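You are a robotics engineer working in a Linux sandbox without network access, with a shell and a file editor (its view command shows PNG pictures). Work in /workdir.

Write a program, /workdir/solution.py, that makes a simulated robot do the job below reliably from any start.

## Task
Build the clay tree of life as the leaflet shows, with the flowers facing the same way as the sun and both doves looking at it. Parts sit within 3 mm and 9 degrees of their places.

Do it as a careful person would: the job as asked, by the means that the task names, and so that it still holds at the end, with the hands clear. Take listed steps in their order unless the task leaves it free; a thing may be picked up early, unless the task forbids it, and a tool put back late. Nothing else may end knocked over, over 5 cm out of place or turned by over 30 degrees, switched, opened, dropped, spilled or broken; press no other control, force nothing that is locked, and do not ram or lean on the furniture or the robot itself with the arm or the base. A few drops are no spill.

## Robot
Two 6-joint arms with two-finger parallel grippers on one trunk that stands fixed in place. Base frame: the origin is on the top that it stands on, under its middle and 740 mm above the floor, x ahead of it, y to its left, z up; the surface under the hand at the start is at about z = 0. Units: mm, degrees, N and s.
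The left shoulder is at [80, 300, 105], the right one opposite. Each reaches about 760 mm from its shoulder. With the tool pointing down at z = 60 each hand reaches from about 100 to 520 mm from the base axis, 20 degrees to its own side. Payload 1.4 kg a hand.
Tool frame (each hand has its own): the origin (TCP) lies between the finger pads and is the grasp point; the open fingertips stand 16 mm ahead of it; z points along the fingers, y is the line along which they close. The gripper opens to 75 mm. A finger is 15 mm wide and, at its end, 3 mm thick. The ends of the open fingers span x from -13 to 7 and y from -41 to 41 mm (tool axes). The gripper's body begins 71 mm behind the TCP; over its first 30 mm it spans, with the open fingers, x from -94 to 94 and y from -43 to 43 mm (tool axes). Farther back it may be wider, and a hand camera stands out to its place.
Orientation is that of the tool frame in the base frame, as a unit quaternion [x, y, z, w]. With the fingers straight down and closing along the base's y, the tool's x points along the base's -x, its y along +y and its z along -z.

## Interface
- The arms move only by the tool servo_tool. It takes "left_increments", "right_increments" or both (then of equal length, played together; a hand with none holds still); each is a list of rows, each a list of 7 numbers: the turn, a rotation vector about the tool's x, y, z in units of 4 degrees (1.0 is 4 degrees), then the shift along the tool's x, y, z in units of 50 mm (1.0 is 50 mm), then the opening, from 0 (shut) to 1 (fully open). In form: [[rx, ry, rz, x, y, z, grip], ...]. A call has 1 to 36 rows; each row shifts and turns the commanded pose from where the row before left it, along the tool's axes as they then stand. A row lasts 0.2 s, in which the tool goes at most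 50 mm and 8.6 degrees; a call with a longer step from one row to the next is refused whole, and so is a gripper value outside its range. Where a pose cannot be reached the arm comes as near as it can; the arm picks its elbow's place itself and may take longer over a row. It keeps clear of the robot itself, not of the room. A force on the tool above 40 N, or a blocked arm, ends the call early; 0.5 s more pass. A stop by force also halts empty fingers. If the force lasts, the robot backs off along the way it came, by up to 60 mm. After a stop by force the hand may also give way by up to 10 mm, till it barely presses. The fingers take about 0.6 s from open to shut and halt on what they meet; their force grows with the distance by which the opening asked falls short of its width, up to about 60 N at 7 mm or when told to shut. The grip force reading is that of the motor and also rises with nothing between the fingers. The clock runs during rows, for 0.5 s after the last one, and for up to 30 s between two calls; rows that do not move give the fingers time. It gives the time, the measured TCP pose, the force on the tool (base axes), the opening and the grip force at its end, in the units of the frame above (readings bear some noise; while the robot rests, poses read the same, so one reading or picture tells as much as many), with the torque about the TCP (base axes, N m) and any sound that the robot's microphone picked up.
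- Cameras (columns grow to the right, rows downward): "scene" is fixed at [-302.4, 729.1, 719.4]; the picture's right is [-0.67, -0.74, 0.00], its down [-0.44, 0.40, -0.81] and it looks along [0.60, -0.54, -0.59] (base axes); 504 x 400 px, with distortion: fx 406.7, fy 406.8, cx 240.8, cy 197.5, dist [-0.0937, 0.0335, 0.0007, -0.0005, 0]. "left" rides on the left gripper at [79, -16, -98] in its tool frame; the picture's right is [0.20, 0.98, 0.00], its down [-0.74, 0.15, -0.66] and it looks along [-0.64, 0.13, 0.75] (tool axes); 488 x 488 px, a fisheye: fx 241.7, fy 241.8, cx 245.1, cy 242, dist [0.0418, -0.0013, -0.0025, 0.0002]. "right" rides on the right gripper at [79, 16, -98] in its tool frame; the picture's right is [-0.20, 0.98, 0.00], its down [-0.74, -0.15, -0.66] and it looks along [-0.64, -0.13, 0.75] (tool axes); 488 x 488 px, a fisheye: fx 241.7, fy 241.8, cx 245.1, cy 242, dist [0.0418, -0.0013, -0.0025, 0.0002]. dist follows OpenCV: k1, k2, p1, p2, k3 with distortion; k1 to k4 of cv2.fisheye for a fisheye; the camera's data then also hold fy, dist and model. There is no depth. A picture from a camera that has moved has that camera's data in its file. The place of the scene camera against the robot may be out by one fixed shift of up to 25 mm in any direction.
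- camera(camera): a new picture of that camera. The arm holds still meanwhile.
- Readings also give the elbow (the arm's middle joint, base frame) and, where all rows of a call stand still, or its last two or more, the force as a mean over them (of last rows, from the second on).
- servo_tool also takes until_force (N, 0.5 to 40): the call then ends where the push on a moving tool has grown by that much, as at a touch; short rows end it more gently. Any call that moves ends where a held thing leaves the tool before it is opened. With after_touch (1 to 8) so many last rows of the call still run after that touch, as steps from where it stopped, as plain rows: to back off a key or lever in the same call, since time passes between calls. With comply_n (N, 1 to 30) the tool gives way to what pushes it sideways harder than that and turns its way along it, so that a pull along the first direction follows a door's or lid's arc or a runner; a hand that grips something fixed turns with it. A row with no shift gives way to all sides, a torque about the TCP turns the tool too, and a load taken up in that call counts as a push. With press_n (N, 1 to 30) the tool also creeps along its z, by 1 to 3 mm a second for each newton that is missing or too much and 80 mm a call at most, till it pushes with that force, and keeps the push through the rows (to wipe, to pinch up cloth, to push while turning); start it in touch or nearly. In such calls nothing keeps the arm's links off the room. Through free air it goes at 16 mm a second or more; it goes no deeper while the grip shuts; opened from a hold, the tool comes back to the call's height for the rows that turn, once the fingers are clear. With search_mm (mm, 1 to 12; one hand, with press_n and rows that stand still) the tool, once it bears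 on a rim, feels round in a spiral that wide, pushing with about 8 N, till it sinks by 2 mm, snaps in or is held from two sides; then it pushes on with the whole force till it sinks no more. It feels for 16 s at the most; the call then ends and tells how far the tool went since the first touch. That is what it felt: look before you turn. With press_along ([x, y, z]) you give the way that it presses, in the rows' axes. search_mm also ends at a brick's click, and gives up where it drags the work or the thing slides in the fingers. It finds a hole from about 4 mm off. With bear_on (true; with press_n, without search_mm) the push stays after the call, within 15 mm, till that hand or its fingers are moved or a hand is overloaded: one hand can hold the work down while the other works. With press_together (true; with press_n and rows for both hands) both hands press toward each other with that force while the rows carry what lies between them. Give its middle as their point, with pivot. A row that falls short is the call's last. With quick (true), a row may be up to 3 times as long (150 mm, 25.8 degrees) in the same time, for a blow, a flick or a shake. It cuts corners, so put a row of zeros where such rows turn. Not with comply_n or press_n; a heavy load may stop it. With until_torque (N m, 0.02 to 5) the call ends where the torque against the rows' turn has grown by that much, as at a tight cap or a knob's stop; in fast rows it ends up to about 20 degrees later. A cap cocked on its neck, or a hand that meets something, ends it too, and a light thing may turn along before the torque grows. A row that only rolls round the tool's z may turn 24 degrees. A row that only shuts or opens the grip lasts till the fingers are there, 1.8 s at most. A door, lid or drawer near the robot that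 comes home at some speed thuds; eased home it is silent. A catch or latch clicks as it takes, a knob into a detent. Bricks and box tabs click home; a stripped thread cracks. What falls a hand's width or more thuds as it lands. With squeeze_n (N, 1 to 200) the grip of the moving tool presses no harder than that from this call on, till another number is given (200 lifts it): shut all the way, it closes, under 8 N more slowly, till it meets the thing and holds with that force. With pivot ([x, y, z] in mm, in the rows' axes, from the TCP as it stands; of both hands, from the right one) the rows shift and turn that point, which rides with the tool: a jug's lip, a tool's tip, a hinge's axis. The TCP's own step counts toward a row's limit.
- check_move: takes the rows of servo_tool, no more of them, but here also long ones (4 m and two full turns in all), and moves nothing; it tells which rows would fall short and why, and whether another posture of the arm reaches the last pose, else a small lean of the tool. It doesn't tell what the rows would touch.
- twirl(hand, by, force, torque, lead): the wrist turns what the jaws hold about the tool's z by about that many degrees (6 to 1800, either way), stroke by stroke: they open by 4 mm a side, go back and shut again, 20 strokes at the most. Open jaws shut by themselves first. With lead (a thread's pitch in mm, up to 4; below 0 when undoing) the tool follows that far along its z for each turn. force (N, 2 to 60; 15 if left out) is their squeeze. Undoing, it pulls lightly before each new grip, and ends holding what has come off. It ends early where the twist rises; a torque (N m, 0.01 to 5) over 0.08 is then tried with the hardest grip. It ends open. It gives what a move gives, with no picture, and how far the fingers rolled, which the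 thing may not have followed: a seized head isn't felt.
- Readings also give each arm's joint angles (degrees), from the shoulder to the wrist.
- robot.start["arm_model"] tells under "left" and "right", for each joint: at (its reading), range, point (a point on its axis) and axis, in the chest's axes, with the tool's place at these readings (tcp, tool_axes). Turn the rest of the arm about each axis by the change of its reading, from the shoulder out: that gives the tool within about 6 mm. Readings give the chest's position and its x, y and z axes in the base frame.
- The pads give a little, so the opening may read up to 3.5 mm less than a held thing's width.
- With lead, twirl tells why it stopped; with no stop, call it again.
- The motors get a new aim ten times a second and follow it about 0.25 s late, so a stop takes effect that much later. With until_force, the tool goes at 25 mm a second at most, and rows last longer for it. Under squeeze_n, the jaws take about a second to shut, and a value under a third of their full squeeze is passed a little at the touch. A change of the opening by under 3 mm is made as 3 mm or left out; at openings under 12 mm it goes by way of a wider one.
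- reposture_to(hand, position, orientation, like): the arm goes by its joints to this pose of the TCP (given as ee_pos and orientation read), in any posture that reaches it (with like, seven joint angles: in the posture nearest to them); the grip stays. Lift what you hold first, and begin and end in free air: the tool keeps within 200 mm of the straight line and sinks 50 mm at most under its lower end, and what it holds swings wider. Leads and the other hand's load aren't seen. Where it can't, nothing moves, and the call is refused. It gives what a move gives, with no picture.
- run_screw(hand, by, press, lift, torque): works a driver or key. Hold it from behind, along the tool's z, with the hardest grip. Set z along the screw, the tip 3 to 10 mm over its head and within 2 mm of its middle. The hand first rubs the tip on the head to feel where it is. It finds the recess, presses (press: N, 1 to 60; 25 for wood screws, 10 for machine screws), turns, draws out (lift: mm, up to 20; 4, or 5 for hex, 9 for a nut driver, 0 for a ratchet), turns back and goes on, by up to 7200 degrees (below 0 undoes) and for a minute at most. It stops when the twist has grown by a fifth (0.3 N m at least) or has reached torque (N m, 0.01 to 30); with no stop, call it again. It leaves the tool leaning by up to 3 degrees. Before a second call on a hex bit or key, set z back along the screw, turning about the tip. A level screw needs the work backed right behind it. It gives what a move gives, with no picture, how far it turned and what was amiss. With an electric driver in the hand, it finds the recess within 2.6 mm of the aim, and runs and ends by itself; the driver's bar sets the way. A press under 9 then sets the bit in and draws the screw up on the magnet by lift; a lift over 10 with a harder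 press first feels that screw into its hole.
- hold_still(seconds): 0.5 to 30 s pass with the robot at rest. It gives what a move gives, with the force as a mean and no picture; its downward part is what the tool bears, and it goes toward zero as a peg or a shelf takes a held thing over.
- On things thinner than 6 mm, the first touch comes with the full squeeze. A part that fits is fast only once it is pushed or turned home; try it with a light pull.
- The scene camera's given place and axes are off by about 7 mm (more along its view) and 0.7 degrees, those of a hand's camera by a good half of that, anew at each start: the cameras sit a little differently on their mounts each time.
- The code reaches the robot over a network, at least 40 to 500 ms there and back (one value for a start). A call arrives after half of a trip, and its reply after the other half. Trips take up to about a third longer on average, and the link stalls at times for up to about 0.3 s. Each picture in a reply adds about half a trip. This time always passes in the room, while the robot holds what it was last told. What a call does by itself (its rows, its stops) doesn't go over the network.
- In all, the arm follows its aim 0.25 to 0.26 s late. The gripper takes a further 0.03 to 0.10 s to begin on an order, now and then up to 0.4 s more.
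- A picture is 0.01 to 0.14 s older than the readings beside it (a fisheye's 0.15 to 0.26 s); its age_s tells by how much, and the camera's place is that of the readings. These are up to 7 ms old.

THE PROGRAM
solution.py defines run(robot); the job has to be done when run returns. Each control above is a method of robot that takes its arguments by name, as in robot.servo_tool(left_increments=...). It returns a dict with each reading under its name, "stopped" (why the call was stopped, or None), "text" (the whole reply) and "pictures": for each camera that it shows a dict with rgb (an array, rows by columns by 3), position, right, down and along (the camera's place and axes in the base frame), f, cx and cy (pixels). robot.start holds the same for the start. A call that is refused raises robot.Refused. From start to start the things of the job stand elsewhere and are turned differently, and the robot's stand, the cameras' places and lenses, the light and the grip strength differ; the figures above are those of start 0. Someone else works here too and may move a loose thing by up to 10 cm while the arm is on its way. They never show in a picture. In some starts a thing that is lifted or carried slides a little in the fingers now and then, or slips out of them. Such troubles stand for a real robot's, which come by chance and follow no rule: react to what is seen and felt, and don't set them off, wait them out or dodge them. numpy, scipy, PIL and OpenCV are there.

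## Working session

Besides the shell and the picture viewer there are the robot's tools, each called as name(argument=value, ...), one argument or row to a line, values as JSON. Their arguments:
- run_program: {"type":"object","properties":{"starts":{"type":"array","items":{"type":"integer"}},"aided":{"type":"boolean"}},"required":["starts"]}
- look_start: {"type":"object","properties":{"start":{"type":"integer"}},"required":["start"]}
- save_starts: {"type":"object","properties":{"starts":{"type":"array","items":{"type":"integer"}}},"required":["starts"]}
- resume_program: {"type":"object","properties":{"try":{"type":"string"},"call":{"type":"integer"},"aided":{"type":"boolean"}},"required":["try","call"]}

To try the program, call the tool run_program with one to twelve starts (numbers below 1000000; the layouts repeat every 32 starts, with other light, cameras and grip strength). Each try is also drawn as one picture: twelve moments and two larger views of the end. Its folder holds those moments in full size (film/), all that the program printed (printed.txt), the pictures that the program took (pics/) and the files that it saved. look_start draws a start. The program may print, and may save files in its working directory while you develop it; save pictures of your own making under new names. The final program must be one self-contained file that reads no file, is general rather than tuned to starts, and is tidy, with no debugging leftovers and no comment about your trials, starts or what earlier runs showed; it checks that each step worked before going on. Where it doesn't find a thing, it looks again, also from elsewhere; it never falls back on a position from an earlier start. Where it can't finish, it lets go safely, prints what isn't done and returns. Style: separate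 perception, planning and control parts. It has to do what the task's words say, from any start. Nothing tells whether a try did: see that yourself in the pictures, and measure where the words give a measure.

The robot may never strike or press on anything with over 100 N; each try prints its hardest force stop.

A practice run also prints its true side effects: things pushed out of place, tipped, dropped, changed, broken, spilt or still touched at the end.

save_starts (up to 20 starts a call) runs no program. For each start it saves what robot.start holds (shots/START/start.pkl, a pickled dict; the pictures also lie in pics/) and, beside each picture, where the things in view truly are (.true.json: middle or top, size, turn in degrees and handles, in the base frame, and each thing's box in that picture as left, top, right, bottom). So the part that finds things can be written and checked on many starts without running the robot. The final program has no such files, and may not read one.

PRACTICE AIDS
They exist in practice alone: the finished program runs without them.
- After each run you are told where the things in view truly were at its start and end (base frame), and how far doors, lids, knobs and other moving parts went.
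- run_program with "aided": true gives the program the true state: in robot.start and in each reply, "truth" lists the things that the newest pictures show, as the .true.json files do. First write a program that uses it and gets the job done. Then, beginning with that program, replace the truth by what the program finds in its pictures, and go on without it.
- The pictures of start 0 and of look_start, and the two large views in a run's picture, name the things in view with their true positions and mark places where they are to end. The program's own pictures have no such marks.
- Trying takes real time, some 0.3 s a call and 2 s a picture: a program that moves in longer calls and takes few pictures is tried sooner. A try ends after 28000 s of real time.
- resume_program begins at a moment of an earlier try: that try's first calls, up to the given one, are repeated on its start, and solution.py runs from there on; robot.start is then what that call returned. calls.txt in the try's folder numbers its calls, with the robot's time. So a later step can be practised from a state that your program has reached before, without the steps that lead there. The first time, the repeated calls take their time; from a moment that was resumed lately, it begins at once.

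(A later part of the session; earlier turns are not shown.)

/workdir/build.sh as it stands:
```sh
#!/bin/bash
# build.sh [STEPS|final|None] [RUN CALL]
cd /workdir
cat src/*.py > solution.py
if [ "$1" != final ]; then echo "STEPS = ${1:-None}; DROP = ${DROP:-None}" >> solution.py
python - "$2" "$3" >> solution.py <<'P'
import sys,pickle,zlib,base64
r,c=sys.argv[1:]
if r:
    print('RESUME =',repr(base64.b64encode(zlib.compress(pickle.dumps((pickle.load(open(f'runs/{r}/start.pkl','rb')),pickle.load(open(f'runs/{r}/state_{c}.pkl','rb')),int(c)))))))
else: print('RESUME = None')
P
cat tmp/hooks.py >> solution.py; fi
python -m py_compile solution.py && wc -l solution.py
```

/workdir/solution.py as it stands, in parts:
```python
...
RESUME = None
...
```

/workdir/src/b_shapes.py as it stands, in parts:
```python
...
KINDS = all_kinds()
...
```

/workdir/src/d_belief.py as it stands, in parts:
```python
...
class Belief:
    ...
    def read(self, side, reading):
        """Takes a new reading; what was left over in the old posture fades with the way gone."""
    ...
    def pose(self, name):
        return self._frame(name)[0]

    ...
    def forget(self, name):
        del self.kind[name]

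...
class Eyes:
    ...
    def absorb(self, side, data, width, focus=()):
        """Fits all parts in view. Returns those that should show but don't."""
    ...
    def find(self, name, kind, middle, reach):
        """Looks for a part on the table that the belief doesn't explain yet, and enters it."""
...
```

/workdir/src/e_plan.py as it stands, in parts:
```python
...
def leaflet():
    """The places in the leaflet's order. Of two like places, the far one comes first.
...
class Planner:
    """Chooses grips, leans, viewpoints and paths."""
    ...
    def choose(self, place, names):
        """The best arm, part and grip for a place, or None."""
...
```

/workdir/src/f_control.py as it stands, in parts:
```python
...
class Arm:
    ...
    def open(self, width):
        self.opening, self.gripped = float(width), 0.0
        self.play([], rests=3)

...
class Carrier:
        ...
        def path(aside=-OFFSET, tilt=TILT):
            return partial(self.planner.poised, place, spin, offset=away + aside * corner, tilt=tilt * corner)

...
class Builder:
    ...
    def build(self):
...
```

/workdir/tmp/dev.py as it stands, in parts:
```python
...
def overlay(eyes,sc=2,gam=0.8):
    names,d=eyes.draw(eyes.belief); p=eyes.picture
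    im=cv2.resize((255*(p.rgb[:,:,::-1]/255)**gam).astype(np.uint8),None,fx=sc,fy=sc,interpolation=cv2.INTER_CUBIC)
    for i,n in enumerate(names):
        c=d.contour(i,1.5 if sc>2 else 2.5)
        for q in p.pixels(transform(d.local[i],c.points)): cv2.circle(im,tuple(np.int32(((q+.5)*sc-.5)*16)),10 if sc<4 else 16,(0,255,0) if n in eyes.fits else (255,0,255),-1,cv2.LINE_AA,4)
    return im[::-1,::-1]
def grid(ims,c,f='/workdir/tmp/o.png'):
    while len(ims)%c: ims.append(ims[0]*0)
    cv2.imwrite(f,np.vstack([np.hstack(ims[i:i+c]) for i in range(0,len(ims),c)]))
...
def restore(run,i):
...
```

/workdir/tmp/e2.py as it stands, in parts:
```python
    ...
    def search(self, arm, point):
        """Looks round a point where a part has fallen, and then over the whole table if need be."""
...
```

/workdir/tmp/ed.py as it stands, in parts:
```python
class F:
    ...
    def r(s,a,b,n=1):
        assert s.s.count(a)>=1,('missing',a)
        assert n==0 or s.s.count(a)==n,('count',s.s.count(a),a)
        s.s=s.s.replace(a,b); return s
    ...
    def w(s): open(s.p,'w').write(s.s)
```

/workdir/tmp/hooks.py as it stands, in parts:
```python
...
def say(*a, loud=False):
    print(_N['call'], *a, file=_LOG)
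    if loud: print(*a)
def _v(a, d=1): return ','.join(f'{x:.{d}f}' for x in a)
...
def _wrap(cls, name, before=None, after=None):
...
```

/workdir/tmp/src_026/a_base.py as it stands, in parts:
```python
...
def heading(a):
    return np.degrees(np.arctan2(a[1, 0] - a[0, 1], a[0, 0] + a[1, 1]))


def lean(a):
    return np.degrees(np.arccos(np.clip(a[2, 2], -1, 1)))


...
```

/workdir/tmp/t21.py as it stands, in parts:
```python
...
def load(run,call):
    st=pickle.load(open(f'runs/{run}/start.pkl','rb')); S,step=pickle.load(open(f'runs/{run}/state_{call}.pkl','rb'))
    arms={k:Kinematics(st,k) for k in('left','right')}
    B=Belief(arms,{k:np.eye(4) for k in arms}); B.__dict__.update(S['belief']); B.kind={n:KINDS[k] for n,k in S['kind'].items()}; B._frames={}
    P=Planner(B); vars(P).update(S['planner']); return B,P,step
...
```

```bash
cd /workdir; sed -n 290,570p src/f_control.py; cat tmp/dev.py tmp/t13.py tmp/ed.py
```

```text
            self.belief.loosen(holder, self.ROCKING if self.belief.parent[holder] else spread((0.5, 0.5, 0.1), (0.1, 0.1, 0.5)))

    def sight_line(self, place):
        """The part's origin and the camera's ray to it, in the frame of its seat."""
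        to_seat = inverse(self.planner.seat(place))
        origin, eye = ((to_seat @ self.belief.pose(name))[:3, 3] for name in (self.name, self.arm.side + ' camera'))
        return origin, unit(origin - eye)

    def push_home(self, place, path):
        """Pushes until the part sinks no more, eases off and looks. Gives the way that is left to its seat.

        The way is taken where the line of sight meets the seat's axis; it is endless if the part met nothing.
        """
        newtons, bottom = 4, -place.depth
        while newtons < 9:
            if self.height(path) < bottom - 8:
                return np.inf
            if self.bear(path, newtons) < 0.6:
                newtons += 2 if self.height(path) > bottom else 4
        self.bear(path, 0.5)
        self.watch_touching(place)
        origin, ray = self.sight_line(place)
        self.rock(place)
        x, y, left = origin - ray * (origin[:2] @ ray[:2]) / (ray[:2] @ ray[:2] + 0.1)
        return left if np.hypot(x, y) < 4 and left > -5 else np.inf

    def feel_rim(self, place, spin, sign):
        """Rests the tip beside its hole, which tells how far it is from the camera."""
        ray = self.sight_line(place)[1]
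        beside = 4.5 * sign * unit([-ray[1], ray[0]])
        path = partial(self.planner.poised, place, spin, offset=beside)
        self.line_up(path, 8, 1.2)
        if self.lower(path, np.arange(5, -10, -1.5), 1.5):
            self.bear(path, 2)
            along = np.r_[2.5 * unit(transform(inverse(self.belief.pose(self.name)),
                                               self.belief.pose(self.arm.side + ' camera')[:3, 3])), 0, 0, 0]
            self.belief.loosen(self.name, np.outer(along, along) + spread((0, 0, 2), 0))
            self.watch_touching(place)
            self.belief.touch(self.name, self.belief.only(place.holder), place.local[2, 3] + self.kind.tip + place.depth)
            self.rock(place)
        self.withdraw(path, 7)

    def dip(self, place, spin, corner, farther):
        """Lowers the leaning peg, so that one corner dips into the hole and is drawn to the hole's corner.

        The aim is so much farther from the camera. Gives the upright path that it ends on.
        """
        away = farther * unit(self.sight_line(place)[1][:2])

        def path(aside=-OFFSET, tilt=TILT):
            return partial(self.planner.poised, place, spin, offset=away + aside * corner, tilt=tilt * corner)

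        self.line_up(path(), 5.5, 1.2)
        if self.lower(path(), (2.5, 0, -1.2, -2.4, -3.6, -4.8), 1.2):
            self.bear(path(), 3)
            caught, sank, aside = max(self.height(path()) - 2.5, -4.5), 0, -OFFSET
            while self.height(path()) > caught and aside < 10:
                aside += 2.5 * (sank < 0.6)
                sank = self.bear(path(aside), 3)
            self.bear(path(aside / 2, TILT / 2), 3)
        self.bear(path(0, 0), 2)
        return path(0, 0)

    def plug(self, place, spin):
        """Sets a peg into its hole, so deep that it can be let go. Gives the way that is left."""
        upright = partial(self.planner.poised, place, spin)
        corners = self.planner.corners(self.arm.side, place, spin, self.arm.width)
        self.approach(place, partial(upright, offset=-OFFSET * corners[0], tilt=TILT * corners[0]), 25)
        for attempt, farther in enumerate((0, 0, 2.5, -2.5, 0, 4.5, -4.5, 0)):
            with suppress(Blocked):
                if not farther and (attempt or self.belief.tip_doubt(self.name) > 1.6):
                    self.feel_rim(place, spin, (-1) ** attempt)
                left = self.push_home(place, self.dip(place, spin, corners[attempt % len(corners)], farther))
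                if left < min(4 + attempt, 7):
                    return left
            self.withdraw(upright, 7)
        raise Trouble(f'the {self.kind.name} would not go in')

    def thread(self, place, spin):
        """Slides the part down the post. Gives the way that is left."""
        centred = partial(self.planner.poised, place, spin)
        self.approach(place, centred, 12)
        for attempt in range(16):
            spiral = min(0.9 * np.sqrt(attempt // 2), 2.4) * np.array([np.cos(2.4 * attempt), np.sin(2.4 * attempt)])
            aimed = partial(centred, offset=spiral)
            self.line_up(aimed, 5, 0.8)
            if not self.lower(aimed, (2, -1, -3, -5, -8), 2.0) or self.bear(aimed, 3) + self.bear(aimed, 3) > 3:
                break
            self.withdraw(aimed, 6)
        else:
            raise Trouble(f'the {self.kind.name} would not go onto the post')
        for _ in range(5):
            while self.height(centred) > 5 - place.depth:
                self.watch()
                height = self.height(centred)
                if self.lower(centred, np.linspace(height - 1.5, max(height - 48, 2 - place.depth), 6), 3.0):
                    break
            left = self.push_home(place, centred)
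            if left < 4:
                return left
            self.withdraw(centred, self.height(centred) + 4)
        self.withdraw(centred, 12)
        raise Trouble(f'the {self.kind.name} sticks on the post')

    def release(self, place, spin, left):
        """Lets the part go and lifts the hand off it. Tells whether it sits right."""
        arm, local = self.arm, place.local @ turn(z=0 if self.kind.period else spin)
        arm.open(opening_for(self.plan.grip))
        self.belief.put(self.name, None, self.belief.only(place.holder), local,
                        spread((0.4, 0.4, max(0.6, left)), (1, 1, 2)))
        arm.rise(30, 5)
        if not (self.scout.look(arm, self.name) or self.find_again()):
            self.belief.forget(self.name)
            raise Lost(f'the {self.kind.name} did not stay in its place')
        mm, degrees = gap_between(local, self.belief.local[self.name])
        return mm < 2.5 and degrees < 7

    def find_again(self):
        """Looks at the part that has been let go from farther off, allowing for more play."""
        self.belief.loosen(self.name, self.belief.jolt(self.name))
        middle = transform(self.belief.pose(self.name), self.kind.middle)
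        return any(self.scout.look(self.arm, self.name)
                   for _ in self.scout.tour(self.arm, self.planner.viewpoints(self.arm.side, middle, 3)))

    def set_in(self, place):
        """Sets the held part into its place; one that doesn't sit right is taken out and set in anew."""
        for spin in (self.plan.spin, 0, 0):
            if not self.holding():
                self.pick()
            try:
                left = (self.plug if self.kind.stem else self.thread)(place, spin)
            except Slipped:
                x, y, left = self.sight_line(place)[0]
                if np.hypot(x, y) > 6 or left > place.depth + 6:
                    raise
                left = 3
            if self.release(place, spin, left):
                return True
        return False

    def set_down(self, place, spin):
        """Lowers the part until it stands."""
        path = partial(self.planner.poised, place, spin)
        self.approach(place, path, 12)
        self.lower(path, np.arange(8, -place.depth - 6, -2), 2.0)

    def lay_down(self, *_):
        """Lowers the part where it is, until it rests on something."""
        self.lower(self.plumb(), np.arange(-1, -self.belief.pose(self.name)[2, 3] - 20, -2), 2.0)

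    def plumb(self):
        """The path straight up and down from where the part is."""
        start = self.belief.pose(self.name)
        return lambda height: shift(z=height) @ start

    def put_back(self, place):
        """Returns the held part to its board, or else lays it down."""
        with suppress(Blocked):
            self.withdraw(self.plumb(), 20)
        for way in [self.plug] * bool(self.kind.stem) + [self.set_down, self.lay_down]:
            with suppress(Trouble):
                way(place, 0)
                break
        self.arm.open(opening_for(self.plan.grip))
        self.belief.put(self.name, None, None, place.local, spread((1.5, 1.5, 0.4), (0.4, 0.4, 2)))
        self.arm.rise(40, 5)


class Builder:
    """Carries out the leaflet's steps."""

    def __init__(self, robot):
        self.robot, start, sides = robot, robot.start, ('left', 'right')
        self.belief = Belief({side: Kinematics(start, side) for side in sides},
                             {side: inverse(tool_reading(start, side)) @ camera_pose(start['pictures'][side])
                              for side in sides})
        self.planner = Planner(self.belief)
        self.arms = {side: Arm(robot, side, self.belief, self.planner) for side in sides}
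        self.scout = Scout(robot, self.arms, self.planner)
        self.busy = self.arms['right']

    def assign(self, plan):
        """Has the other arm make way for the one that is to carry out a plan."""
        self.busy = self.arms[plan.side]
        for arm in self.arms.values():
            if arm is not self.busy:
                arm.park()
        return Carrier(self.busy, self.scout, plan)

    def fill(self, place):
        """Fetches a part and sets it into its place, by another grip if one fails."""
        kind = KINDS[place.kind]
        for _ in range(8):
            plan = self.planner.choose(place, self.belief.laid_out(kind))
            try:
                if plan is None:
                    self.restock(kind)
                elif self.attempt(self.assign(plan), place):
                    return
            except Slipped:
                self.follow_fall()
        raise Trouble(f'all tries with the {place.kind} failed')

    def follow_fall(self):
        """Looks for the part that has left the fingers."""
        name = self.belief.held_by(self.busy.side)
        below = self.belief.pose(name)[:2, 3]
        self.belief.forget(name)
        self.busy.rise(40)
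        self.scout.search(self.busy, below)

    def restock(self, kind):
        """Looks for a missing part, or stands one that can't be brought to its place back on its board."""
        names = self.belief.laid_out(kind)
        if not names:
            self.scout.survey()
            if not self.belief.laid_out(kind):
                raise Trouble(f'no {kind.name} was found')
            return
        option = None if kind.stem else next(filter(None, map(self.planner.restore, names)), None)
        if option is None:
            raise Trouble(f'no {kind.name} can be brought to its place')
        plan, place = option
        carrier, origin = self.assign(plan), self.belief.pose(plan.name)
        try:
            carrier.pick()
            carrier.put_back(place)
        except Trouble:
            self.planner.shun(plan.side, origin @ plan.hold)
        spot = self.belief.pose(plan.name)[:2, 3]
        self.belief.forget(plan.name)
        self.scout.search(self.busy, spot)

    def attempt(self, carrier, place):
        """One go at filling a place. If it fails, the hand is freed and made ready for another."""
        plan, origin = carrier.plan, self.belief.pose(carrier.name)
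        try:
            carrier.pick()
            sits_right = carrier.set_in(place)
        except Trouble as trouble:
            if carrier.holding():
                self.planner.shun(plan.side, self.planner.seat(place) @ turn(z=plan.spin) @ plan.hold)
                carrier.put_back(home(carrier.kind, origin))
                return False
            self.planner.shun(plan.side, origin @ plan.hold)
            if plan.name not in self.belief.borne_by(self.belief.only('foot')):
                if isinstance(trouble, Lost):
                    self.scout.eyes.doubt('left' if origin[1, 3] > 0 else 'right')
                    self.scout.survey()
                return False
            sits_right = False
        if not sits_right:
            print(f'The {place.kind} may not sit quite right.')
        return True

    def build(self):
        todo = leaflet()
        try:
            self.scout.survey()
            self.planner.note_table()
            while todo:
                self.fill(todo[0])
                del todo[0]
            missing = self.scout.inspect(self.busy)
            if missing:
                print('Not seen on the tree:', ', '.join(missing))
        except (Trouble, Slipped, self.robot.Refused) as trouble:
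            print(f'Stopped, since {trouble}. Not done:', ', '.join(place.kind for place in todo))
        for arm in self.arms.values():
            with suppress(Blocked):
                arm.park()


def run(robot):
    Builder(robot).build()
import sys,pickle,time,json,glob,os
for f in sorted(glob.glob('/workdir/src/*.py')): exec(compile(open(f).read(),f,'exec'))
np.set_printoptions(precision=2,suppress=True,linewidth=170)
def rd(r,s): return pose(r[s+'_ee_pos'],Rotation.from_quat(r[s+'_orientation']).as_matrix())
def overlay(eyes,sc=2,gam=0.8):
    names,d=eyes.draw(eyes.belief); p=eyes.picture
    im=cv2.resize((255*(p.rgb[:,:,::-1]/255)**gam).astype(np.uint8),None,fx=sc,fy=sc,interpolation=cv2.INTER_CUBIC)
    for i,n in enumerate(names):
        c=d.contour(i,1.5 if sc>2 else 2.5)
        for q in p.pixels(transform(d.local[i],c.points)): cv2.circle(im,tuple(np.int32(((q+.5)*sc-.5)*16)),10 if sc<4 else 16,(0,255,0) if n in eyes.fits else (255,0,255),-1,cv2.LINE_AA,4)
    return im[::-1,::-1]
def grid(ims,c,f='/workdir/tmp/o.png'):
    while len(ims)%c: ims.append(ims[0]*0)
    cv2.imwrite(f,np.vstack([np.hstack(ims[i:i+c]) for i in range(0,len(ims),c)]))
def short(n): return ''.join(w[:2] for w in n.split())
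def restore(run,i):
    S,side,data,width,focus=pickle.load(open(f'/workdir/runs/{run}/looks/{i:03d}.pkl','rb'))
    s=int(run.split('start')[1]); f=f'/workdir/runs/{run}/start.pkl'
    st=pickle.load(open(f if os.path.exists(f) else f'/workdir/shots/{s}/start.pkl','rb'))
    arms={k:Kinematics(st,k) for k in('left','right')}
    B=Belief(arms,{k:np.eye(4) for k in arms}); B.__dict__.update(S['belief']); B.kind={n:KINDS[k] for n,k in S['kind'].items()}; B._frames={}
    E=Eyes(B); E.__dict__.update(S['eyes'])
    for n,v in S.get('imprints',{}).items(): E.imprints[n]=object.__new__(Imprint); vars(E.imprints[n]).update(v)
    return B,E,side,data,width,focus
def zoom(E,point,r=30,sc=8,raw=False):
    p=E.picture; names,d=E.draw(E.belief); c=np.int32(p.project(np.array(point,float))); c=np.clip(c,r,487-r)
    im=cv2.resize((255*(p.rgb[c[1]-r:c[1]+r,c[0]-r:c[0]+r,::-1]/255)**.8).astype(np.uint8),None,fx=sc,fy=sc,interpolation=cv2.INTER_CUBIC)
    if not raw:
      for i,n in enumerate(names):
        ct=d.contour(i,1.0); px=p.pixels(transform(d.local[i],ct.points))
        if not len(px): continue
        off,sure,_=match_contour(p,ct,px,2)
        for q,o,w in zip(px,off,sure): cv2.circle(im,tuple(np.int32(((q-c+r+.5)*sc-.5)*16)),18,(0,255,0) if abs(o)<.9 and w>.3 else (0,0,255) if w>.3 else (0,0,0),-1,cv2.LINE_AA,4)
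    return im[::-1,::-1].copy()
exec(open('tmp/dev.py').read())
def load_state(run,call):
    S,step=pickle.load(open(f'runs/{run}/state_{call}.pkl','rb')); st=pickle.load(open(f'runs/{run}/start.pkl','rb'))
    arms={k:Kinematics(st,k) for k in('left','right')}
    B=Belief(arms,{k:np.eye(4) for k in arms}); B.__dict__.update(S['belief']); B.kind={n:KINDS[k] for n,k in S['kind'].items()}; B._frames={}
    P=Planner(B); vars(P).update(S['planner']); return B,P,leaflet()[step]
if __name__=='__main__':
    B,P,place=load_state('021_start7',678)
    kind=KINDS['dove']; seat=P.seat(place); print(seat[:3,3],[ (n,B.pose(n)[:3,3],heading(B.pose(n))) for n in B.laid_out(kind)])
    grip=kind.grips[0]
    for side in B.arms:
      for name in B.laid_out(kind):
        room=Room(P,side,name,True); cloud=P.cloud(side,opening_for(grip))
        for yaw in (90,-90):
          for pitch in range(30,80,5):
            hold=shift(*grip.point)@tool_down(yaw,pitch)@shift(2,0,-grip.reach)
            a=P.ease(room,seat@hold,cloud,22); b=P.ease(room,B.pose(name)@hold,cloud,40)
            if a or (side=='left' and b): print(side,name,yaw,pitch,'%.2f %.2f'%(a,b),[ '%.1f'%P.joints(side,shift(z=z)@seat@hold)[1] for z in (0,22,40)],np.degrees(P.joints(side,shift(z=22)@seat@hold)[0]))
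    print(np.degrees(B.arms['right'].limits))
    B,E,side,data,width,focus=restore('021_start7',132); P=Planner(B); vars(P).update(pickle.load(open('runs/021_start7/looks/132.pkl','rb'))[0]['planner'])
    cs=P.corners('right',place,0,12); print(cs)
    goal=P.poised(place,0,25,-OFFSET*cs[0],TILT*cs[0])@inverse(B.local['dove 2'])
    t=time.time(); r=P.route('right',goal,12,0.03); print(time.time()-t)
    for p in r: print(p[:3,3],np.degrees(B.arms['right'].solve(p)[0]))
    print(gap_between(B.reading_for('right',goal),r[-1]))
class F:
    def __init__(s,p): s.p='/workdir/src/'+p if '/' not in p else '/workdir/'+p; s.s=open(s.p).read()
    def r(s,a,b,n=1):
        assert s.s.count(a)>=1,('missing',a)
        assert n==0 or s.s.count(a)==n,('count',s.s.count(a),a)
        s.s=s.s.replace(a,b); return s
    def cut(s,a,b,new):
        i=s.s.index(a); j=s.s.index(b,i+1) if b else len(s.s); s.s=s.s[:i]+new+s.s[j:]; return s
    def w(s): open(s.p,'w').write(s.s)
```

```bash
cd /workdir; ls runs | tail -8; grep -n "NOTE\|FILL\|TROUBLE\|PLAN" runs/029_start0/log.txt | head -40; grep -n "NOTE\|FILL\|TROUBLE\|PLAN" runs/029_start1/log.txt | head -40; ls runs/029_start0 runs/029_start1
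```

```text
026_start47
026_start48
026_start49
026_start50
026_start51
027_start41
029_start0
029_start1
58:19 FILL green bough [ 0.   0.  34.2] time 87.9
59:19 PLAN green bough 1 left [62.  0. 27.] yaw -90 pitch 25 spin 0 score -0.70
77:35 NOTE dropped at [417.3, 287.7, 225.0] True
109:47 PLAN green bough 1 left [-62.   0.  27.] yaw -90 pitch 25 spin 0 score -0.47
172:102 NOTE jolt [1 2] 0.78 green bough 1 0.4,0.4,1.3,0.4,-0.9,0.3
180:105 FILL bead [ 0.   0.  60.2] time 281.7
181:105 PLAN bead 1 left [ 0  0 20] yaw 90 pitch -25 spin -15 score -0.83
195:118 NOTE dropped at [294.4, 306.5, 217.2] True
227:130 PLAN bead 1 left [ 0  0 20] yaw 90 pitch -25 spin -15 score -0.84
290:182 FILL teal bough [ 0.   0.  92.2] time 474.8
291:182 PLAN teal bough 1 left [31. 52. 27.] yaw -31 pitch 25 spin 0 score -0.12
308:197 NOTE dropped at [262.4, 331.3, 227.8] True
340:209 PLAN teal bough 1 left [31. 52. 27.] yaw -31 pitch 25 spin 0 score -0.14
396:254 FILL bead [  0.    0.  118.2] time 642.0
397:254 PLAN bead 2 left [ 0  0 20] yaw -45 pitch 15 spin 0 score -0.67
413:268 NOTE dropped at [246.0, 504.2, 181.0] True
445:280 PLAN bead 2 left [ 0  0 20] yaw -45 pitch 15 spin 0 score -0.80
461:295 NOTE jolt [  1 -17] 0.66 bead 2 -0.7,0.5,-11.7,-0.1,0.4,-0.2
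496:321 FILL crown [  0.    0.  150.2] time 817.7
497:321 PLAN crown 1 left [ 0.  0. 52.] yaw -0 pitch 40 spin 0 score -0.60
509:334 NOTE jolt [0 0] 0.77 crown 1 0.4,-0.9,0.1,0.2,0.2,0.0
515:337 NOTE dropped at [179.8, 434.8, 244.0] True
650:454 TROUBLE in fill no crown was found that can be brought to its place
62:23 FILL green bough [ 0.   0.  34.2] time 99.4
63:23 PLAN green bough 1 left [62.  0. 27.] yaw -90 pitch 25 spin 0 score -1.76
81:40 NOTE dropped at [312.0, 129.4, 219.5] True
119:56 PLAN green bough 1 left [-62.   0.  27.] yaw -90 pitch 30 spin 0 score -0.78
179:107 NOTE jolt [1 1] 0.75 green bough 1 0.2,0.4,0.6,0.4,-0.4,0.1
187:110 FILL bead [ 0.   0.  60.2] time 288.3
188:110 PLAN bead 1 left [ 0  0 20] yaw -90 pitch -25 spin -90 score -1.10
205:125 NOTE dropped at [296.0, 300.4, 220.7] True
211:132 NOTE jolt [0 0] 0.88 foot 1 5.2,5.6,0.0,0.0,-0.1,-1.5
238:138 PLAN bead 2 left [ 0  0 20] yaw -45 pitch -30 spin -135 score -1.09
247:146 NOTE jolt [0 0] 0.88 bead 2 1.2,1.2,0.0,0.0,0.2,0.4
302:189 FILL teal bough [ 0.   0.  92.2] time 472.2
303:189 PLAN teal bough 1 left [31. 52. 27.] yaw -31 pitch 25 spin 0 score -0.15
318:202 NOTE dropped at [245.1, 363.6, 118.9] False
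349:214 PLAN teal bough 1 left [31. 52. 27.] yaw -31 pitch 25 spin 0 score -0.14
406:260 FILL bead [  0.    0.  118.2] time 635.1
407:260 PLAN bead 1 left [ 0  0 20] yaw -45 pitch 20 spin 0 score -0.77
424:275 NOTE dropped at [258.3, 157.4, 215.3] True
456:287 PLAN bead 1 left [ 0  0 20] yaw 90 pitch -30 spin 90 score -1.85
461:290 TROUBLE in pick the bead was not where it had been
489:298 PLAN bead 1 left [ 0  0 20] yaw 75 pitch -30 spin 105 score -2.80
494:301 TROUBLE in pick the bead was not where it had been
522:309 PLAN bead 1 left [ 0  0 20] yaw 75 pitch 15 spin -120 score -3.70
527:312 TROUBLE in pick the bead was not where it had been
555:320 PLAN bead 1 left [ 0  0 20] yaw 90 pitch -30 spin 90 score -3.99
560:323 TROUBLE in pick the bead was not where it had been
588:331 PLAN bead 1 left [ 0  0 20] yaw 90 pitch -15 spin 90 score -5.03
593:334 TROUBLE in pick the bead was not where it had been
621:342 TROUBLE in fill all tries with the bead failed
runs/029_start0:
calls.txt
film
film.png
log.txt
looks
pics
printed.txt
solution.py
start.pkl
state_105.pkl
state_182.pkl
state_19.pkl
state_254.pkl
state_321.pkl

runs/029_start1:
calls.txt
film
film.png
log.txt
looks
pics
printed.txt
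solution.py
start.pkl
state_110.pkl
state_189.pkl
state_23.pkl
state_260.pkl
```

```bash
cd /workdir; sed -n '/^337/,$p' runs/029_start0/log.txt | cut -c1-200 | head -60; echo; sed -n '/^275/,$p' runs/029_start1/log.txt | cut -c1-200 | head -60
```

```text
337 NOTE dropped at [179.8, 434.8, 244.0] True
340 forget crown 1
341 REPLY None ['left hand out of reach, approached as far as the arm can: row 3 (row 3: joint 4 at its end (1 is at the shoulder); short by 6.0 mm and 0.0 degrees)', "left joints allow a turn about t
341    l 1 178.9,429.5,248.3 lag 0.0,0.0,0.0 F -1,-0,-2 w 0.0 
341 survey
342    l 31 338.2,299.7,214.3 lag 2.2,0.2,0.8 F -1,-0,-2 w 0.0 
343 look 98 l fo1:80/78  
344    l 23 238.1,476.5,216.1 lag -1.2,0.2,-1.2 F 0,-1,-1 w 0.0 
345 look 99 l   
346    l 17 272.1,357.0,214.3 lag 0.7,-0.2,0.7 F 0,0,0 w 0.0 
347 look 100 l grbo1:86/95  
348    l 25 256.4,162.9,216.4 lag 0.5,-0.5,-1.5 F -1,-1,-0 w 0.0 
349 look 101 l fo1:79/79 grbo1:86/91 tebo1:88/91 be2:86/98 be1:87/83  
351    l 35 337.9,493.8,199.6 lag 1.1,1.1,0.6 F -2,-2,-1 w 0.0 
352    r 19 339.6,-299.5,214.5 lag 0.6,-0.6,0.5 F 1,0,1 w 75.0 
353 look 102 r ri:89/86 do1:85/93 ap1:85/99 blfl1:77/87 pifl1:59/87 do2:87/85 yefl2:49/90 yefl1:52/93 ca1:88/100 ca2:93/100  
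354    r 9 270.5,-299.5,216.4 lag -0.2,-0.6,-1.2 F 0,-1,0 w 75.0 
355 look 103 r ri:84/87 ap2:98/100 do1:86/89 yefl2:54/84 blfl2:75/88 yefl1:70/85 blfl1:81/80 pifl2:64/89 pifl1:66/80 ap1:82/95 do2:89/85 ca1:88/100 ca2:95/100  
356    r 13 257.8,-207.8,215.1 lag 1.7,0.4,-0.0 F 0,-1,-0 w 75.0 
357 look 104 r ri:80/88 fo1:77/78 grbo1:79/81 tebo1:81/85 ap2:96/100 do1:82/93 yefl2:63/85 blfl2:75/88 yefl1:58/82 pifl2:63/83 blfl1:76/78 pifl1:66/80 ap1:82/98 do2:89/80 be2:75/92 ca2:95/100 ca1:90/1
358    r 11 314.2,-124.0,215.8 lag 0.1,1.7,-0.3 F -1,0,-0 w 75.0 
359 look 105 r ri:93/93 fo1:88/81 grbo1:81/87 tebo1:79/89 be2:94/96 ap1:93/100 yefl1:54/89 blfl1:72/86 do2:76/88 yefl2:55/89 pifl1:73/79 be1:95/89 ca2:90/100 ca1:83/100 do1:81/96  
360    r 33 343.0,-492.5,200.2 lag -3.8,-2.3,-0.4 F -2,-0,-1 w 75.0 
361    l 23 407.6,240.0,214.2 lag -2.7,-0.9,0.7 F 1,-0,1 w 0.0 
362 look 106 l   
363    l 19 251.0,108.3,215.0 lag 0.2,0.7,0.1 F 1,-1,1 w 0.0 
364 look 107 l fo1:86/76 grbo1:89/93 tebo1:86/92 be2:91/97  
366    l 39 339.0,495.4,198.3 lag 0.0,-0.8,1.8 F 1,0,0 w 0.0 
367    r 23 404.6,-239.7,216.0 lag 0.5,0.4,0.0 F 0,-1,1 w 75.0 
368 look 108 r ri:75/90 ap1:90/100 do2:91/91 blfl1:69/84 pifl1:58/88 ca1:89/100 ca2:93/100  
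369    r 17 251.8,-108.4,214.1 lag -0.4,-0.4,0.9 F 0,1,0 w 75.0 
370 look 109 r ri:95/92 fo1:80/77 grbo1:77/85 tebo1:79/88 be2:88/98 yefl1:62/87 yefl2:64/84 pifl2:67/91 blfl1:76/82 ap1:93/98 blfl2:73/96 pifl1:74/82 do2:90/82 ca2:95/100 ca1:91/100 do1:81/90  
372    r 39 335.4,-494.6,201.5 lag 3.1,-0.5,-1.6 F -2,-0,-2 w 75.0 
373    l 7 342.3,431.8,215.4 lag -1.0,-0.9,-0.4 F 0,0,-1 w 0.0 
374 look 110 l   
376    l 43 180.6,70.7,213.7 lag 1.9,-0.4,1.3 F 0,-1,-1 w 0.0 
377 look 111 l fo1:82/81 tebo1:87/92 grbo1:90/88 be2:89/95 be1:81/94  
379    l 49 339.4,493.4,199.7 lag -0.5,1.6,0.8 F 1,0,1 w 0.0 
380    r 7 342.7,-432.3,213.9 lag -1.4,1.1,1.3 F 1,-1,0 w 75.0 
381 look 112 r ri:79/88 pifl1:65/84 do2:89/90 ca2:93/100  
383    r 41 181.6,-69.8,216.4 lag 0.3,-0.6,-1.1 F 0,0,0 w 75.0 
384 look 113 r ri:83/82 fo1:80/76 grbo1:81/88 tebo1:79/90 be2:88/97 pifl2:70/89 yefl1:68/84 yefl2:72/84 blfl1:71/75 ap1:74/96 ca1:90/100 blfl2:68/94  
386    r 47 336.4,-494.5,200.8 lag 2.5,-0.9,-1.1 F -0,1,-1 w 75.0 
387    l 13 212.2,561.1,214.7 lag -2.0,-1.4,0.1 F 0,1,0 w 0.0 
388 look 114 l   
390    l 35 259.1,264.9,216.0 lag -1.8,0.2,-1.0 F 0,-1,1 w 0.0 
391 look 115 l fo1:78/79 tebo1:86/90 grbo1:89/90 be2:90/96 be1:95/87  
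392    l 23 338.0,491.8,198.5 lag 0.9,2.8,1.7 F -0,-0,-0 w 0.0 
393    r 13 211.3,-562.5,213.3 lag -1.0,2.5,1.8 F -1,2,-2 w 75.0 
394 look 116 r ri:78/91  
396    r 35 256.3,-263.8,216.2 lag 0.8,-1.5,-0.9 F 0,1,2 w 75.0 
397 look 117 r ri:85/87 fo1:87/75 grbo1:91/88 ap2:98/100 do1:84/90 blfl2:76/88 yefl2:64/84 pifl2:60/87 yefl1:68/82 blfl1:78/79 pifl1:73/84 ap1:83/96 do2:85/83 ca2:95/100 ca1:56/100  
397 foot 1 [216.9  92.5   0.5] 1 78
397 yellow flower 1 [ 270.7 -167.2   22.4] 4 9
397 blue flower 1 [ 338.3 -234.5   21.9] 4 11
397 apple 1 [ 332.6 -162.6   22. ] 4 11
397 dove 1 [ 282.3 -311.2   21.9] 5 8
397 dove 2 [ 399.7 -229.6   22.1] 4 11
397 candle 1 [ 393.8 -158.2    4.9] 0 10
397 candle 2 [ 405.  -301.1    4.6] 0 11

275 NOTE dropped at [258.3, 157.4, 215.3] True
278 forget bead 1
279 REPLY None ['left hand out of reach, approached as far as the arm can: row 5 (row 5: joint 4 at its end (1 is at the shoulder); short by 4.0 mm and 0.0 degrees)', "left joints allow a turn about t
279    l 1 258.2,144.0,244.3 lag 0.0,0.0,0.0 F -0,1,-1 w 0.0 
279 survey
280    l 19 338.5,300.8,216.4 lag 1.4,-0.8,-1.3 F -1,0,0 w 0.0 
281 look 82 l fo1:79/81  
281 found bead 1 [316.3 159.4   6. ] 0 0.65 0.76
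282    l 21 237.5,476.5,214.8 lag -0.8,0.5,0.1 F -0,-1,-0 w 0.0 
283 look 83 l cr1:78/86  
284    l 15 272.2,358.2,214.7 lag 0.1,-1.5,0.3 F 1,1,1 w 0.0 
285 look 84 l cr1:83/95 be1:70/79 grbo1:95/93  
286    l 25 255.7,161.7,215.3 lag 0.7,0.5,-0.8 F 0,0,-1 w 0.0 
287 look 85 l fo1:85/77 tebo1:90/92 grbo1:86/86 be1:71/80 be2:77/91  
287 bead 2 [227.8  94.   60.6] -138 48 on
287 crown 1 [171.  456.9   9. ] -5 32
287 pink flower 1 [ 338.  -304.5   21.9] -1 5
287 blue flower 1 [ 338.7 -232.4   21.8] 0 5
287 apple 1 [ 339.1 -160.6   21.9] 0 8
287 dove 1 [ 276.3 -303.7   21.7] -1 4
287 dove 2 [ 400.3 -232.9   22.2] -1 5
287 candle 1 [ 399.3 -304.8    4.7] 0 5
287 candle 2 [ 400.7 -161.1    4.7] 0 7
287 pink flower 2 [ 215.6 -158.9   22.8] 0 7
287 yellow flower 1 [ 276.5 -231.8   22.3] 0 3
287 blue flower 2 [ 214.9 -231.3   21.7] -1 2
287 apple 2 [ 213.3 -303.    22. ] 0 1
287 yellow flower 2 [ 277.4 -159.6   22.3] 0 5
287 green bough 1 [227.6  94.3  34.2] -3 46 on
287 foot 1 [227.2  94.6  -0.1] -3 48
287 teal bough 1 [227.5  94.4  92.4] -3 18 on
287 bead 1 [316.8 158.3   2.8] 0 2
287 PLAN bead 1 left [ 0  0 20] yaw 90 pitch -30 spin 90 score -1.85
287 pick
288    l 22 317.7,166.3,69.8 lag -0.4,0.1,0.6 F 1,2,0 w 53.8 
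289 look 86 l fo1:66/85  
290    l 1 317.8,165.9,69.5 lag -0.1,0.4,1.0 F 1,0,0 w 53.8 
290 TROUBLE in pick the bead was not where it had been
290 survey
291    l 19 339.5,301.1,216.9 lag -0.3,-0.7,-1.3 F 1,-0,2 w 53.8 
292 look 87 l le:94/100 fo1:84/88 be1:60/77  
293    l 21 237.1,478.1,214.8 lag -0.3,-1.0,0.2 F -0,0,-1 w 53.8 
294 look 88 l le:86/84 cr1:80/86  
295    l 15 272.7,355.6,214.0 lag -0.2,0.8,1.0 F -0,-0,1 w 53.8 
296 look 89 l le:90/98 cr1:83/95 be1:67/84 grbo1:94/89 fo1:74/82  
297    l 25 256.2,163.1,216.7 lag 0.5,-0.6,-2.0 F -1,1,-1 w 53.8 
298 look 90 l le:94/89 fo1:84/76 tebo1:87/93 grbo1:87/89 be1:65/83 be2:92/89  
298 bead 2 [227.8  93.8  60.6] -138 50 on
298 crown 1 [170.9 456.8   9. ] -5 2
298 pink flower 1 [ 338.1 -304.6   21.9] -1 5
298 blue flower 1 [ 338.7 -232.5   21.8] 0 5
298 apple 1 [ 339.1 -160.6   21.9] 0 8
298 dove 1 [ 276.3 -303.8   21.7] -1 4
298 dove 2 [ 400.4 -232.9   22.2] -1 5
298 candle 1 [ 399.4 -304.8    4.7] 0 5
298 candle 2 [ 400.7 -161.2    4.7] 0 7
298 pink flower 2 [ 215.6 -159.    22.8] 0 7
298 yellow flower 1 [ 276.5 -231.9   22.3] 0 3
298 blue flower 2 [ 215.  -231.4   21.7] -1 2
298 apple 2 [ 213.3 -303.    22. ] 0 1
```

```bash
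cd /workdir; cat > tmp/t30.py <<'E'
exec(open('tmp/dev.py').read())
ims=[]
for run,looks,kn,name in (('029_start1',(82,84,85),'bead','bead 1'),('029_start0',(99,100,114,115),'crown','crown 1')):
  for i in looks:
    B,E,side,data,width,focus=restore(run,i); E.upset=True
    if name in B.kind: B.forget(name)
    E.absorb(side,data,width); t=time.time()
    ok=E.find(name,KINDS[kn],B.pose(side)[:2,3],240)
    print(run,i,ok,'%.1fs'%(time.time()-t), *( [B.pose(name)[:3,3],B.pose(name)[:3,2],E.fits[name][3:]] if ok else []))
    ims.append(overlay(E,1))
grid(ims,4)
E
python tmp/t30.py
```

```text
029_start1 82 True 0.5s [333.77 158.32  16.46] [-0.99  0.1   0.  ] (np.float64(0.804135670424963), np.float64(0.9208333333333333))
029_start1 84 True 0.8s [334.96 157.38  14.95] [-0.99  0.1   0.  ] (np.float64(0.9065945099887479), np.float64(0.9458333333333333))
029_start1 85 True 0.6s [334.25 158.6   15.44] [-0.99  0.12  0.01] (np.float64(0.8550088492352774), np.float64(0.9458333333333333))
029_start0 99 True 0.6s [ 94.5  450.88  24.6 ] [-0.88 -0.43 -0.22] (np.float64(0.706075007082074), np.float64(0.954954954954955))
029_start0 100 False 0.2s
029_start0 114 False 0.2s
029_start0 115 False 0.2s
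```

View /workdir/tmp/o.png

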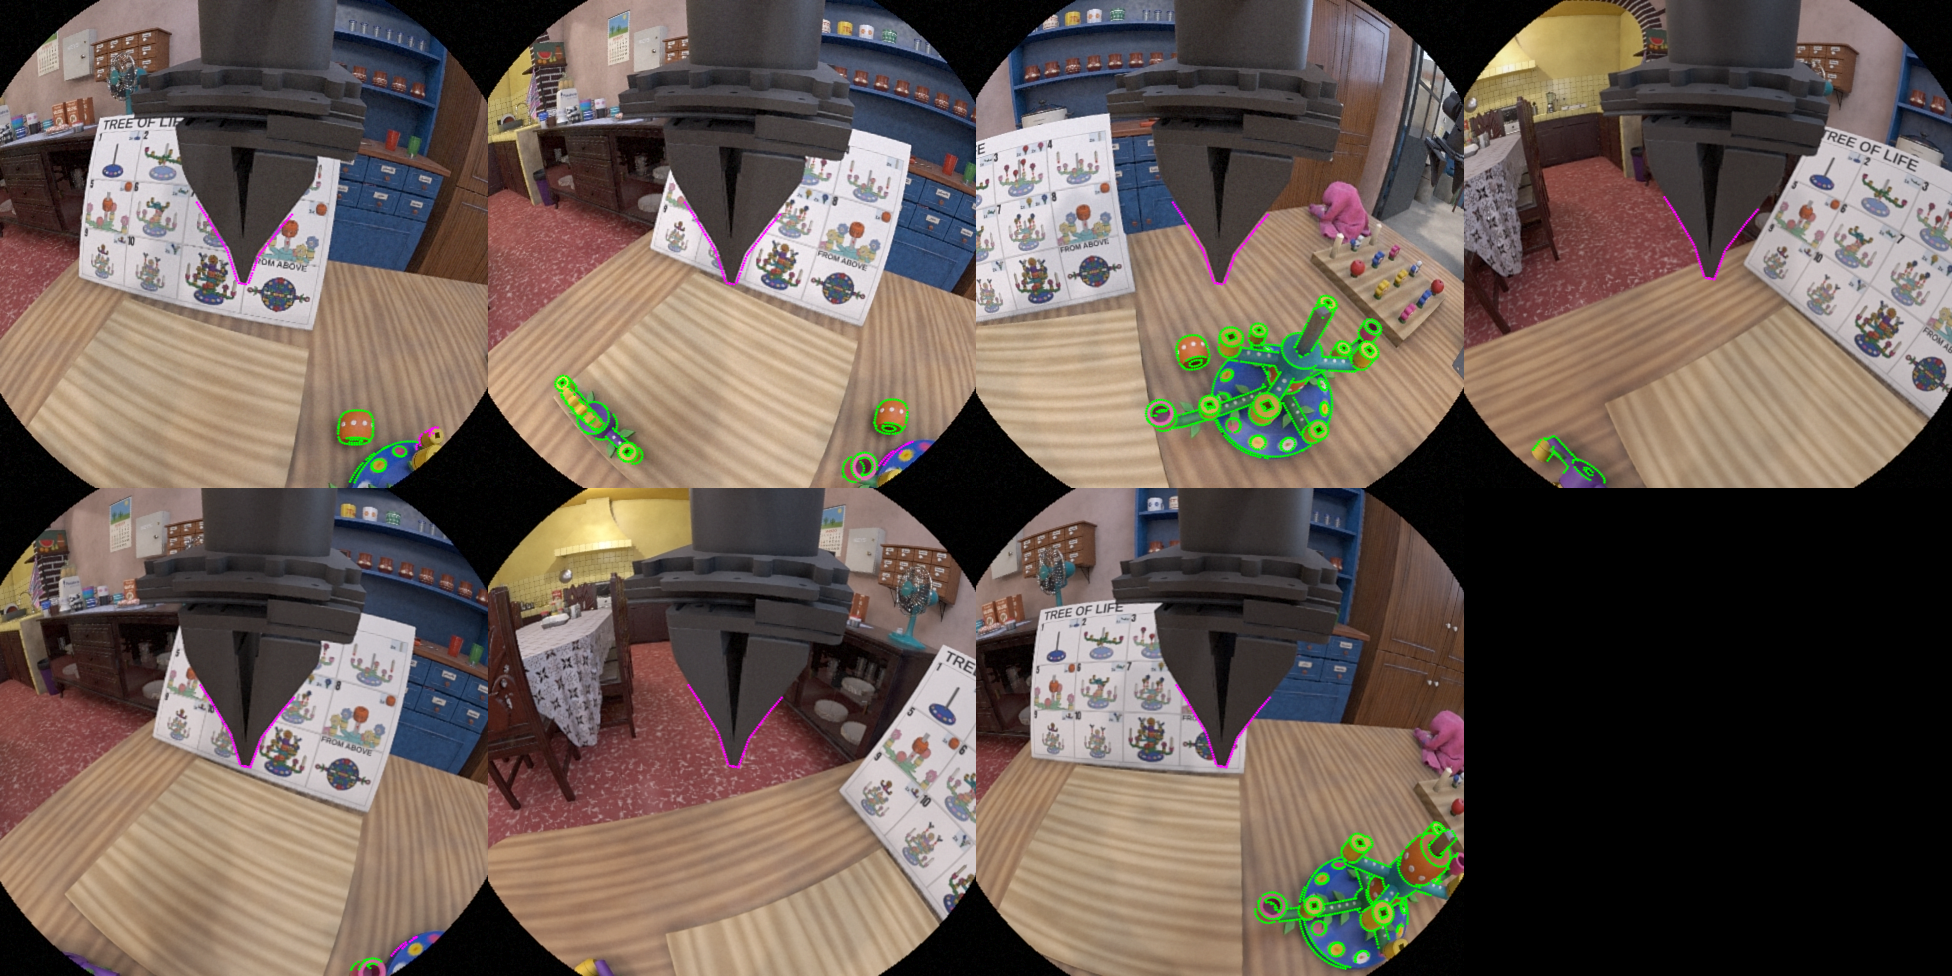

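```bash
cd /workdir; cat > tmp/t31.py <<'E'
exec(open('tmp/dev.py').read())
for run,i,call,kn,name,step in (('029_start1',84,260,'bead','bead 1',13),('029_start0',99,321,'crown','crown 1',14)):
    B,E,side,data,width,focus=restore(run,i); E.upset=True
    if name in B.kind: B.forget(name)
    E.absorb(side,data,width)
    ok=E.find(name,KINDS[kn],B.pose(side)[:2,3],240)
    P=Planner(B); vars(P).update(pickle.load(open(f'runs/{run}/state_{call}.pkl','rb'))[0]['planner'])
    print(P.boards)
    t=time.time(); plan=P.choose(leaflet()[step],[name]); print('choose',plan and (plan.side,plan.grip.point,plan.spin,plan.score,(B.pose(name)@plan.hold)[:3]),time.time()-t)
    t=time.time(); o=P.restore(name); print('restore',time.time()-t)
    if o:
        plan,place=o; print(plan.side,plan.grip.point,plan.score,'\n',(B.pose(name)@plan.hold)[:3],'\n',place.local[:3],'\n',(place.local@plan.hold)[:3])
E
python tmp/t31.py
```

```text
[[ 171.15  456.66   98.2     9.  ]
 [ 338.01 -304.73   49.75   22.  ]
 [ 338.71 -232.65   49.75   22.  ]
 [ 339.12 -160.59   48.     22.  ]
 [ 276.26 -303.94   56.25   22.  ]
 [ 400.32 -233.13   56.25   22.  ]
 [ 399.31 -305.     58.98    5.  ]
 [ 400.73 -161.35   58.98    5.  ]
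 [ 215.67 -159.12   49.75   22.  ]
 [ 276.5  -232.04   49.75   22.  ]
 [ 214.96 -231.47   49.75   22.  ]
 [ 213.34 -303.01   48.     22.  ]
 [ 277.4  -159.77   49.75   22.  ]
 [ 227.54   94.38  141.4     0.  ]
 [ 295.23  312.49   52.7     9.  ]
 [ 215.14  310.88  101.91    9.  ]]
choose None 3.9427781105041504
restore 2.3348331451416016
left (0, 0, 16.0) -4.718619186364559 
 [[ -0.99   0.1   -0.09 317.88]
 [  0.1    0.99   0.01 159.12]
 [  0.09   0.    -1.    24.17]] 
 [[ -0.    -0.    -1.   295.23]
 [  0.    -1.     0.   312.49]
 [ -1.     0.     0.    28.7 ]] 
 [[ -1.     0.    -0.09 278.03]
 [  0.     1.     0.   312.49]
 [  0.09   0.    -1.    37.84]]
[[ 160.73  448.16   98.2     9.  ]
 [ 217.1    92.5   141.4     0.  ]
 [ 271.33 -166.97   49.75   22.  ]
 [ 338.63 -233.93   49.75   22.  ]
 [ 332.34 -162.67   48.     22.  ]
 [ 283.18 -310.6    56.25   22.  ]
 [ 400.13 -229.16   56.25   22.  ]
 [ 394.32 -157.91   58.98    5.  ]
 [ 405.72 -300.28   58.98    5.  ]
 [ 344.41 -305.83   49.75   22.  ]
 [ 209.87 -171.15   49.75   22.  ]
 [ 277.3  -239.02   49.75   22.  ]
 [ 215.8  -244.     49.75   22.  ]
 [ 220.52 -315.92   48.     22.  ]
 [ 243.52  500.35   52.7     9.  ]]
choose None 0.8271932601928711
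restore 2.9223320484161377
left (0, -54.2, 27) -1.934620651758531 
 [[  0.7    0.43   0.57  44.44]
 [  0.37  -0.9    0.22 487.07]
 [  0.61   0.06  -0.79  22.92]] 
 [[  0.94   0.     0.34 243.52]
 [  0.     1.     0.   500.35]
 [ -0.34   0.     0.94  15.16]] 
 [[ -0.71   0.     0.71 245.68]
 [  0.     1.     0.   446.15]
 [ -0.71   0.    -0.71  44.77]]
```

```bash
cd /workdir; cat > tmp/e3.py <<'E'
import sys; sys.path.insert(0,'/workdir/tmp')
from ed import F
F('d_belief.py').r('''        period = 360 if tilt else kind.period
        yaws = np.arange(-90, period - 90, 9) if period > 90 else [0]
        yaws = np.arange(-45, 45, 6) if kind.name == 'foot' else yaws
''','''        if tilt:
            yaws = np.arange(90, 450 if kind.period else 270, 9)
        elif kind.name == 'foot':
            yaws = np.arange(-45, 45, 6)
        else:
            yaws = np.arange(-90, kind.period - 90, 9) if kind.period > 90 else [0]
''').w()
F('tmp/hooks.py').r('''    try: b.build()
''','''    if FELL:
        b.busy = b.arms['left']; _b = b.build
        def _s(): delattr(b.scout, 'survey'); b.planner.note_table = lambda: None; b.scout.search(b.busy, np.array(FELL))
        b.scout.survey = _s
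    elif RESUME: b.planner.note_table = lambda: None
    try: b.build()
''').w()
F('build.sh' if 0 else './build.sh').r('DROP = ${DROP:-None}"','DROP = ${DROP:-None}; FELL = ${FELL:-None}"').w()
E
python tmp/e3.py; python - <<'E'
import pickle
for run,i,fill,call,step in (('029_start1',82,260,280,13),('029_start0',98,321,342,14)):
    S=pickle.load(open(f'/workdir/runs/{run}/looks/{i:03d}.pkl','rb'))[0]
    S['planner']=pickle.load(open(f'/workdir/runs/{run}/state_{fill}.pkl','rb'))[0]['planner']
    print(S['arms'])
    pickle.dump((S,step),open(f'/workdir/runs/{run}/state_{call}.pkl','wb'))
E
sed -n 278,283p runs/029_start1/calls.txt | cut -c1-150; FELL="(258,157)" ./build.sh "[13,14]" 029_start1 280
```

```text
{'left': 0.0, 'right': 75.0}
{'left': 0.0, 'right': 75.0}
278 687.1 s hold_still
279 688.8 s servo_tool
280 693.9 s servo_tool
281 694.2 s camera
282 700.2 s servo_tool
283 700.5 s camera
2337 solution.py
```

resume_program(
  try="029_start1",
  call=280,
)

```text
start 1: the program ran to its end; ended at 700 s after 2 calls; force stops 0; side effects: none; picture: runs/030_start1/film.png
truly, at the start (base frame, mm): green bough middle [354.0, 370.0, 32.0], turned -94.0 degrees; teal bough middle [209.0, 310.0, 26.0], turned -94.0 degrees; sun crown middle [164.0, 456.0, 48.0], turned -94.0 degrees; orange bead middle [242.0, 494.0, 25.0], turned -94.0 degrees; orange bead middle [237.0, 422.0, 25.0], turned -94.0 degrees; candle middle [402.0, -159.0, 44.0], turned -90.0 degrees; candle middle [402.0, -303.0, 44.0], turned -90.0 degrees; pink flower middle [340.0, -303.0, 34.0], turned -90.0 degrees; pink flower middle [216.0, -159.0, 34.0], turned -90.0 degrees; red clay apple middle [340.0, -159.0, 31.0], turned -90.0 degrees; red clay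 apple middle [216.0, -303.0, 31.0], turned -90.0 degrees; yellow flower middle [278.0, -231.0, 34.0], turned -90.0 degrees; yellow flower middle [278.0, -159.0, 34.0], turned -90.0 degrees; blue flower middle [216.0, -231.0, 34.0], turned -90.0 degrees; blue flower middle [340.0, -231.0, 34.0], turned -90.0 degrees; white dove middle [402.0, -231.0, 32.0], turned -90.0 degrees
truly, at the end (base frame, mm): green bough middle [226.0, 95.0, 57.0], turned -92.0 degrees; teal bough middle [225.0, 95.0, 109.0], turned -92.0 degrees; sun crown middle [164.0, 456.0, 48.0], turned -94.0 degrees; orange bead middle [226.0, 95.0, 76.0], turned 128.0 degrees; orange bead middle [314.0, 163.0, 18.0], turned -95.0 degrees; candle middle [402.0, -159.0, 44.0], turned -90.0 degrees; candle middle [402.0, -303.0, 44.0], turned -90.0 degrees; pink flower middle [340.0, -303.0, 34.0], turned -90.0 degrees; pink flower middle [216.0, -159.0, 34.0], turned -90.0 degrees; red clay apple middle [340.0, -159.0, 31.0], turned -90.0 degrees; red clay apple middle [216.0, -303.0, 31.0], turned -90.0 degrees; yellow flower middle [278.0, -231.0, 34.0], turned -90.0 degrees; yellow flower middle [278.0, -159.0, 34.0], turned -90.0 degrees; blue flower middle [216.0, -231.0, 34.0], turned -90.0 degrees; blue flower middle [340.0, -231.0, 34.0], turned -90.0 degrees; white dove middle [402.0, -231.0, 32.0], turned -90.0 degrees
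AttributeError: Can't get local object 'run.<locals>._s.<locals>.<lambda>'
calls 282 looks 3 real 4 cpu 2
```

```bash
cd /workdir; python - <<'E'
import sys; sys.path.insert(0,'/workdir/tmp')
from ed import F
F('tmp/hooks.py').r("b.planner.note_table = lambda: None; b.scout.search","b.scout.search").r("    elif RESUME: b.planner.note_table = lambda: None","    if RESUME: Planner.note_table = lambda s: None").r("_wrap(Scout, 'seek'","""_wrap(Scout, 'search', lambda *a: say('NOTE search'))
_wrap(Planner, 'restore', None, lambda p, out, name: say('NOTE restore', name, *([out[0].side, '%.2f' % out[0].score, _v(out[1].local[:3, 3]), _v(out[1].local[:3, 2], 2)] if out else []), loud=True))
_wrap(Scout, 'seek'""").r("round(heading(e.belief.pose(name))), '%.2f %.2f'","round(heading(e.belief.pose(name))), 'lean %.0f' % lean(e.belief.pose(name)), '%.2f %.2f'").w()
E
FELL="(258,157)" ./build.sh "[13,14]" 029_start1 280
```

```text
2339 solution.py
```

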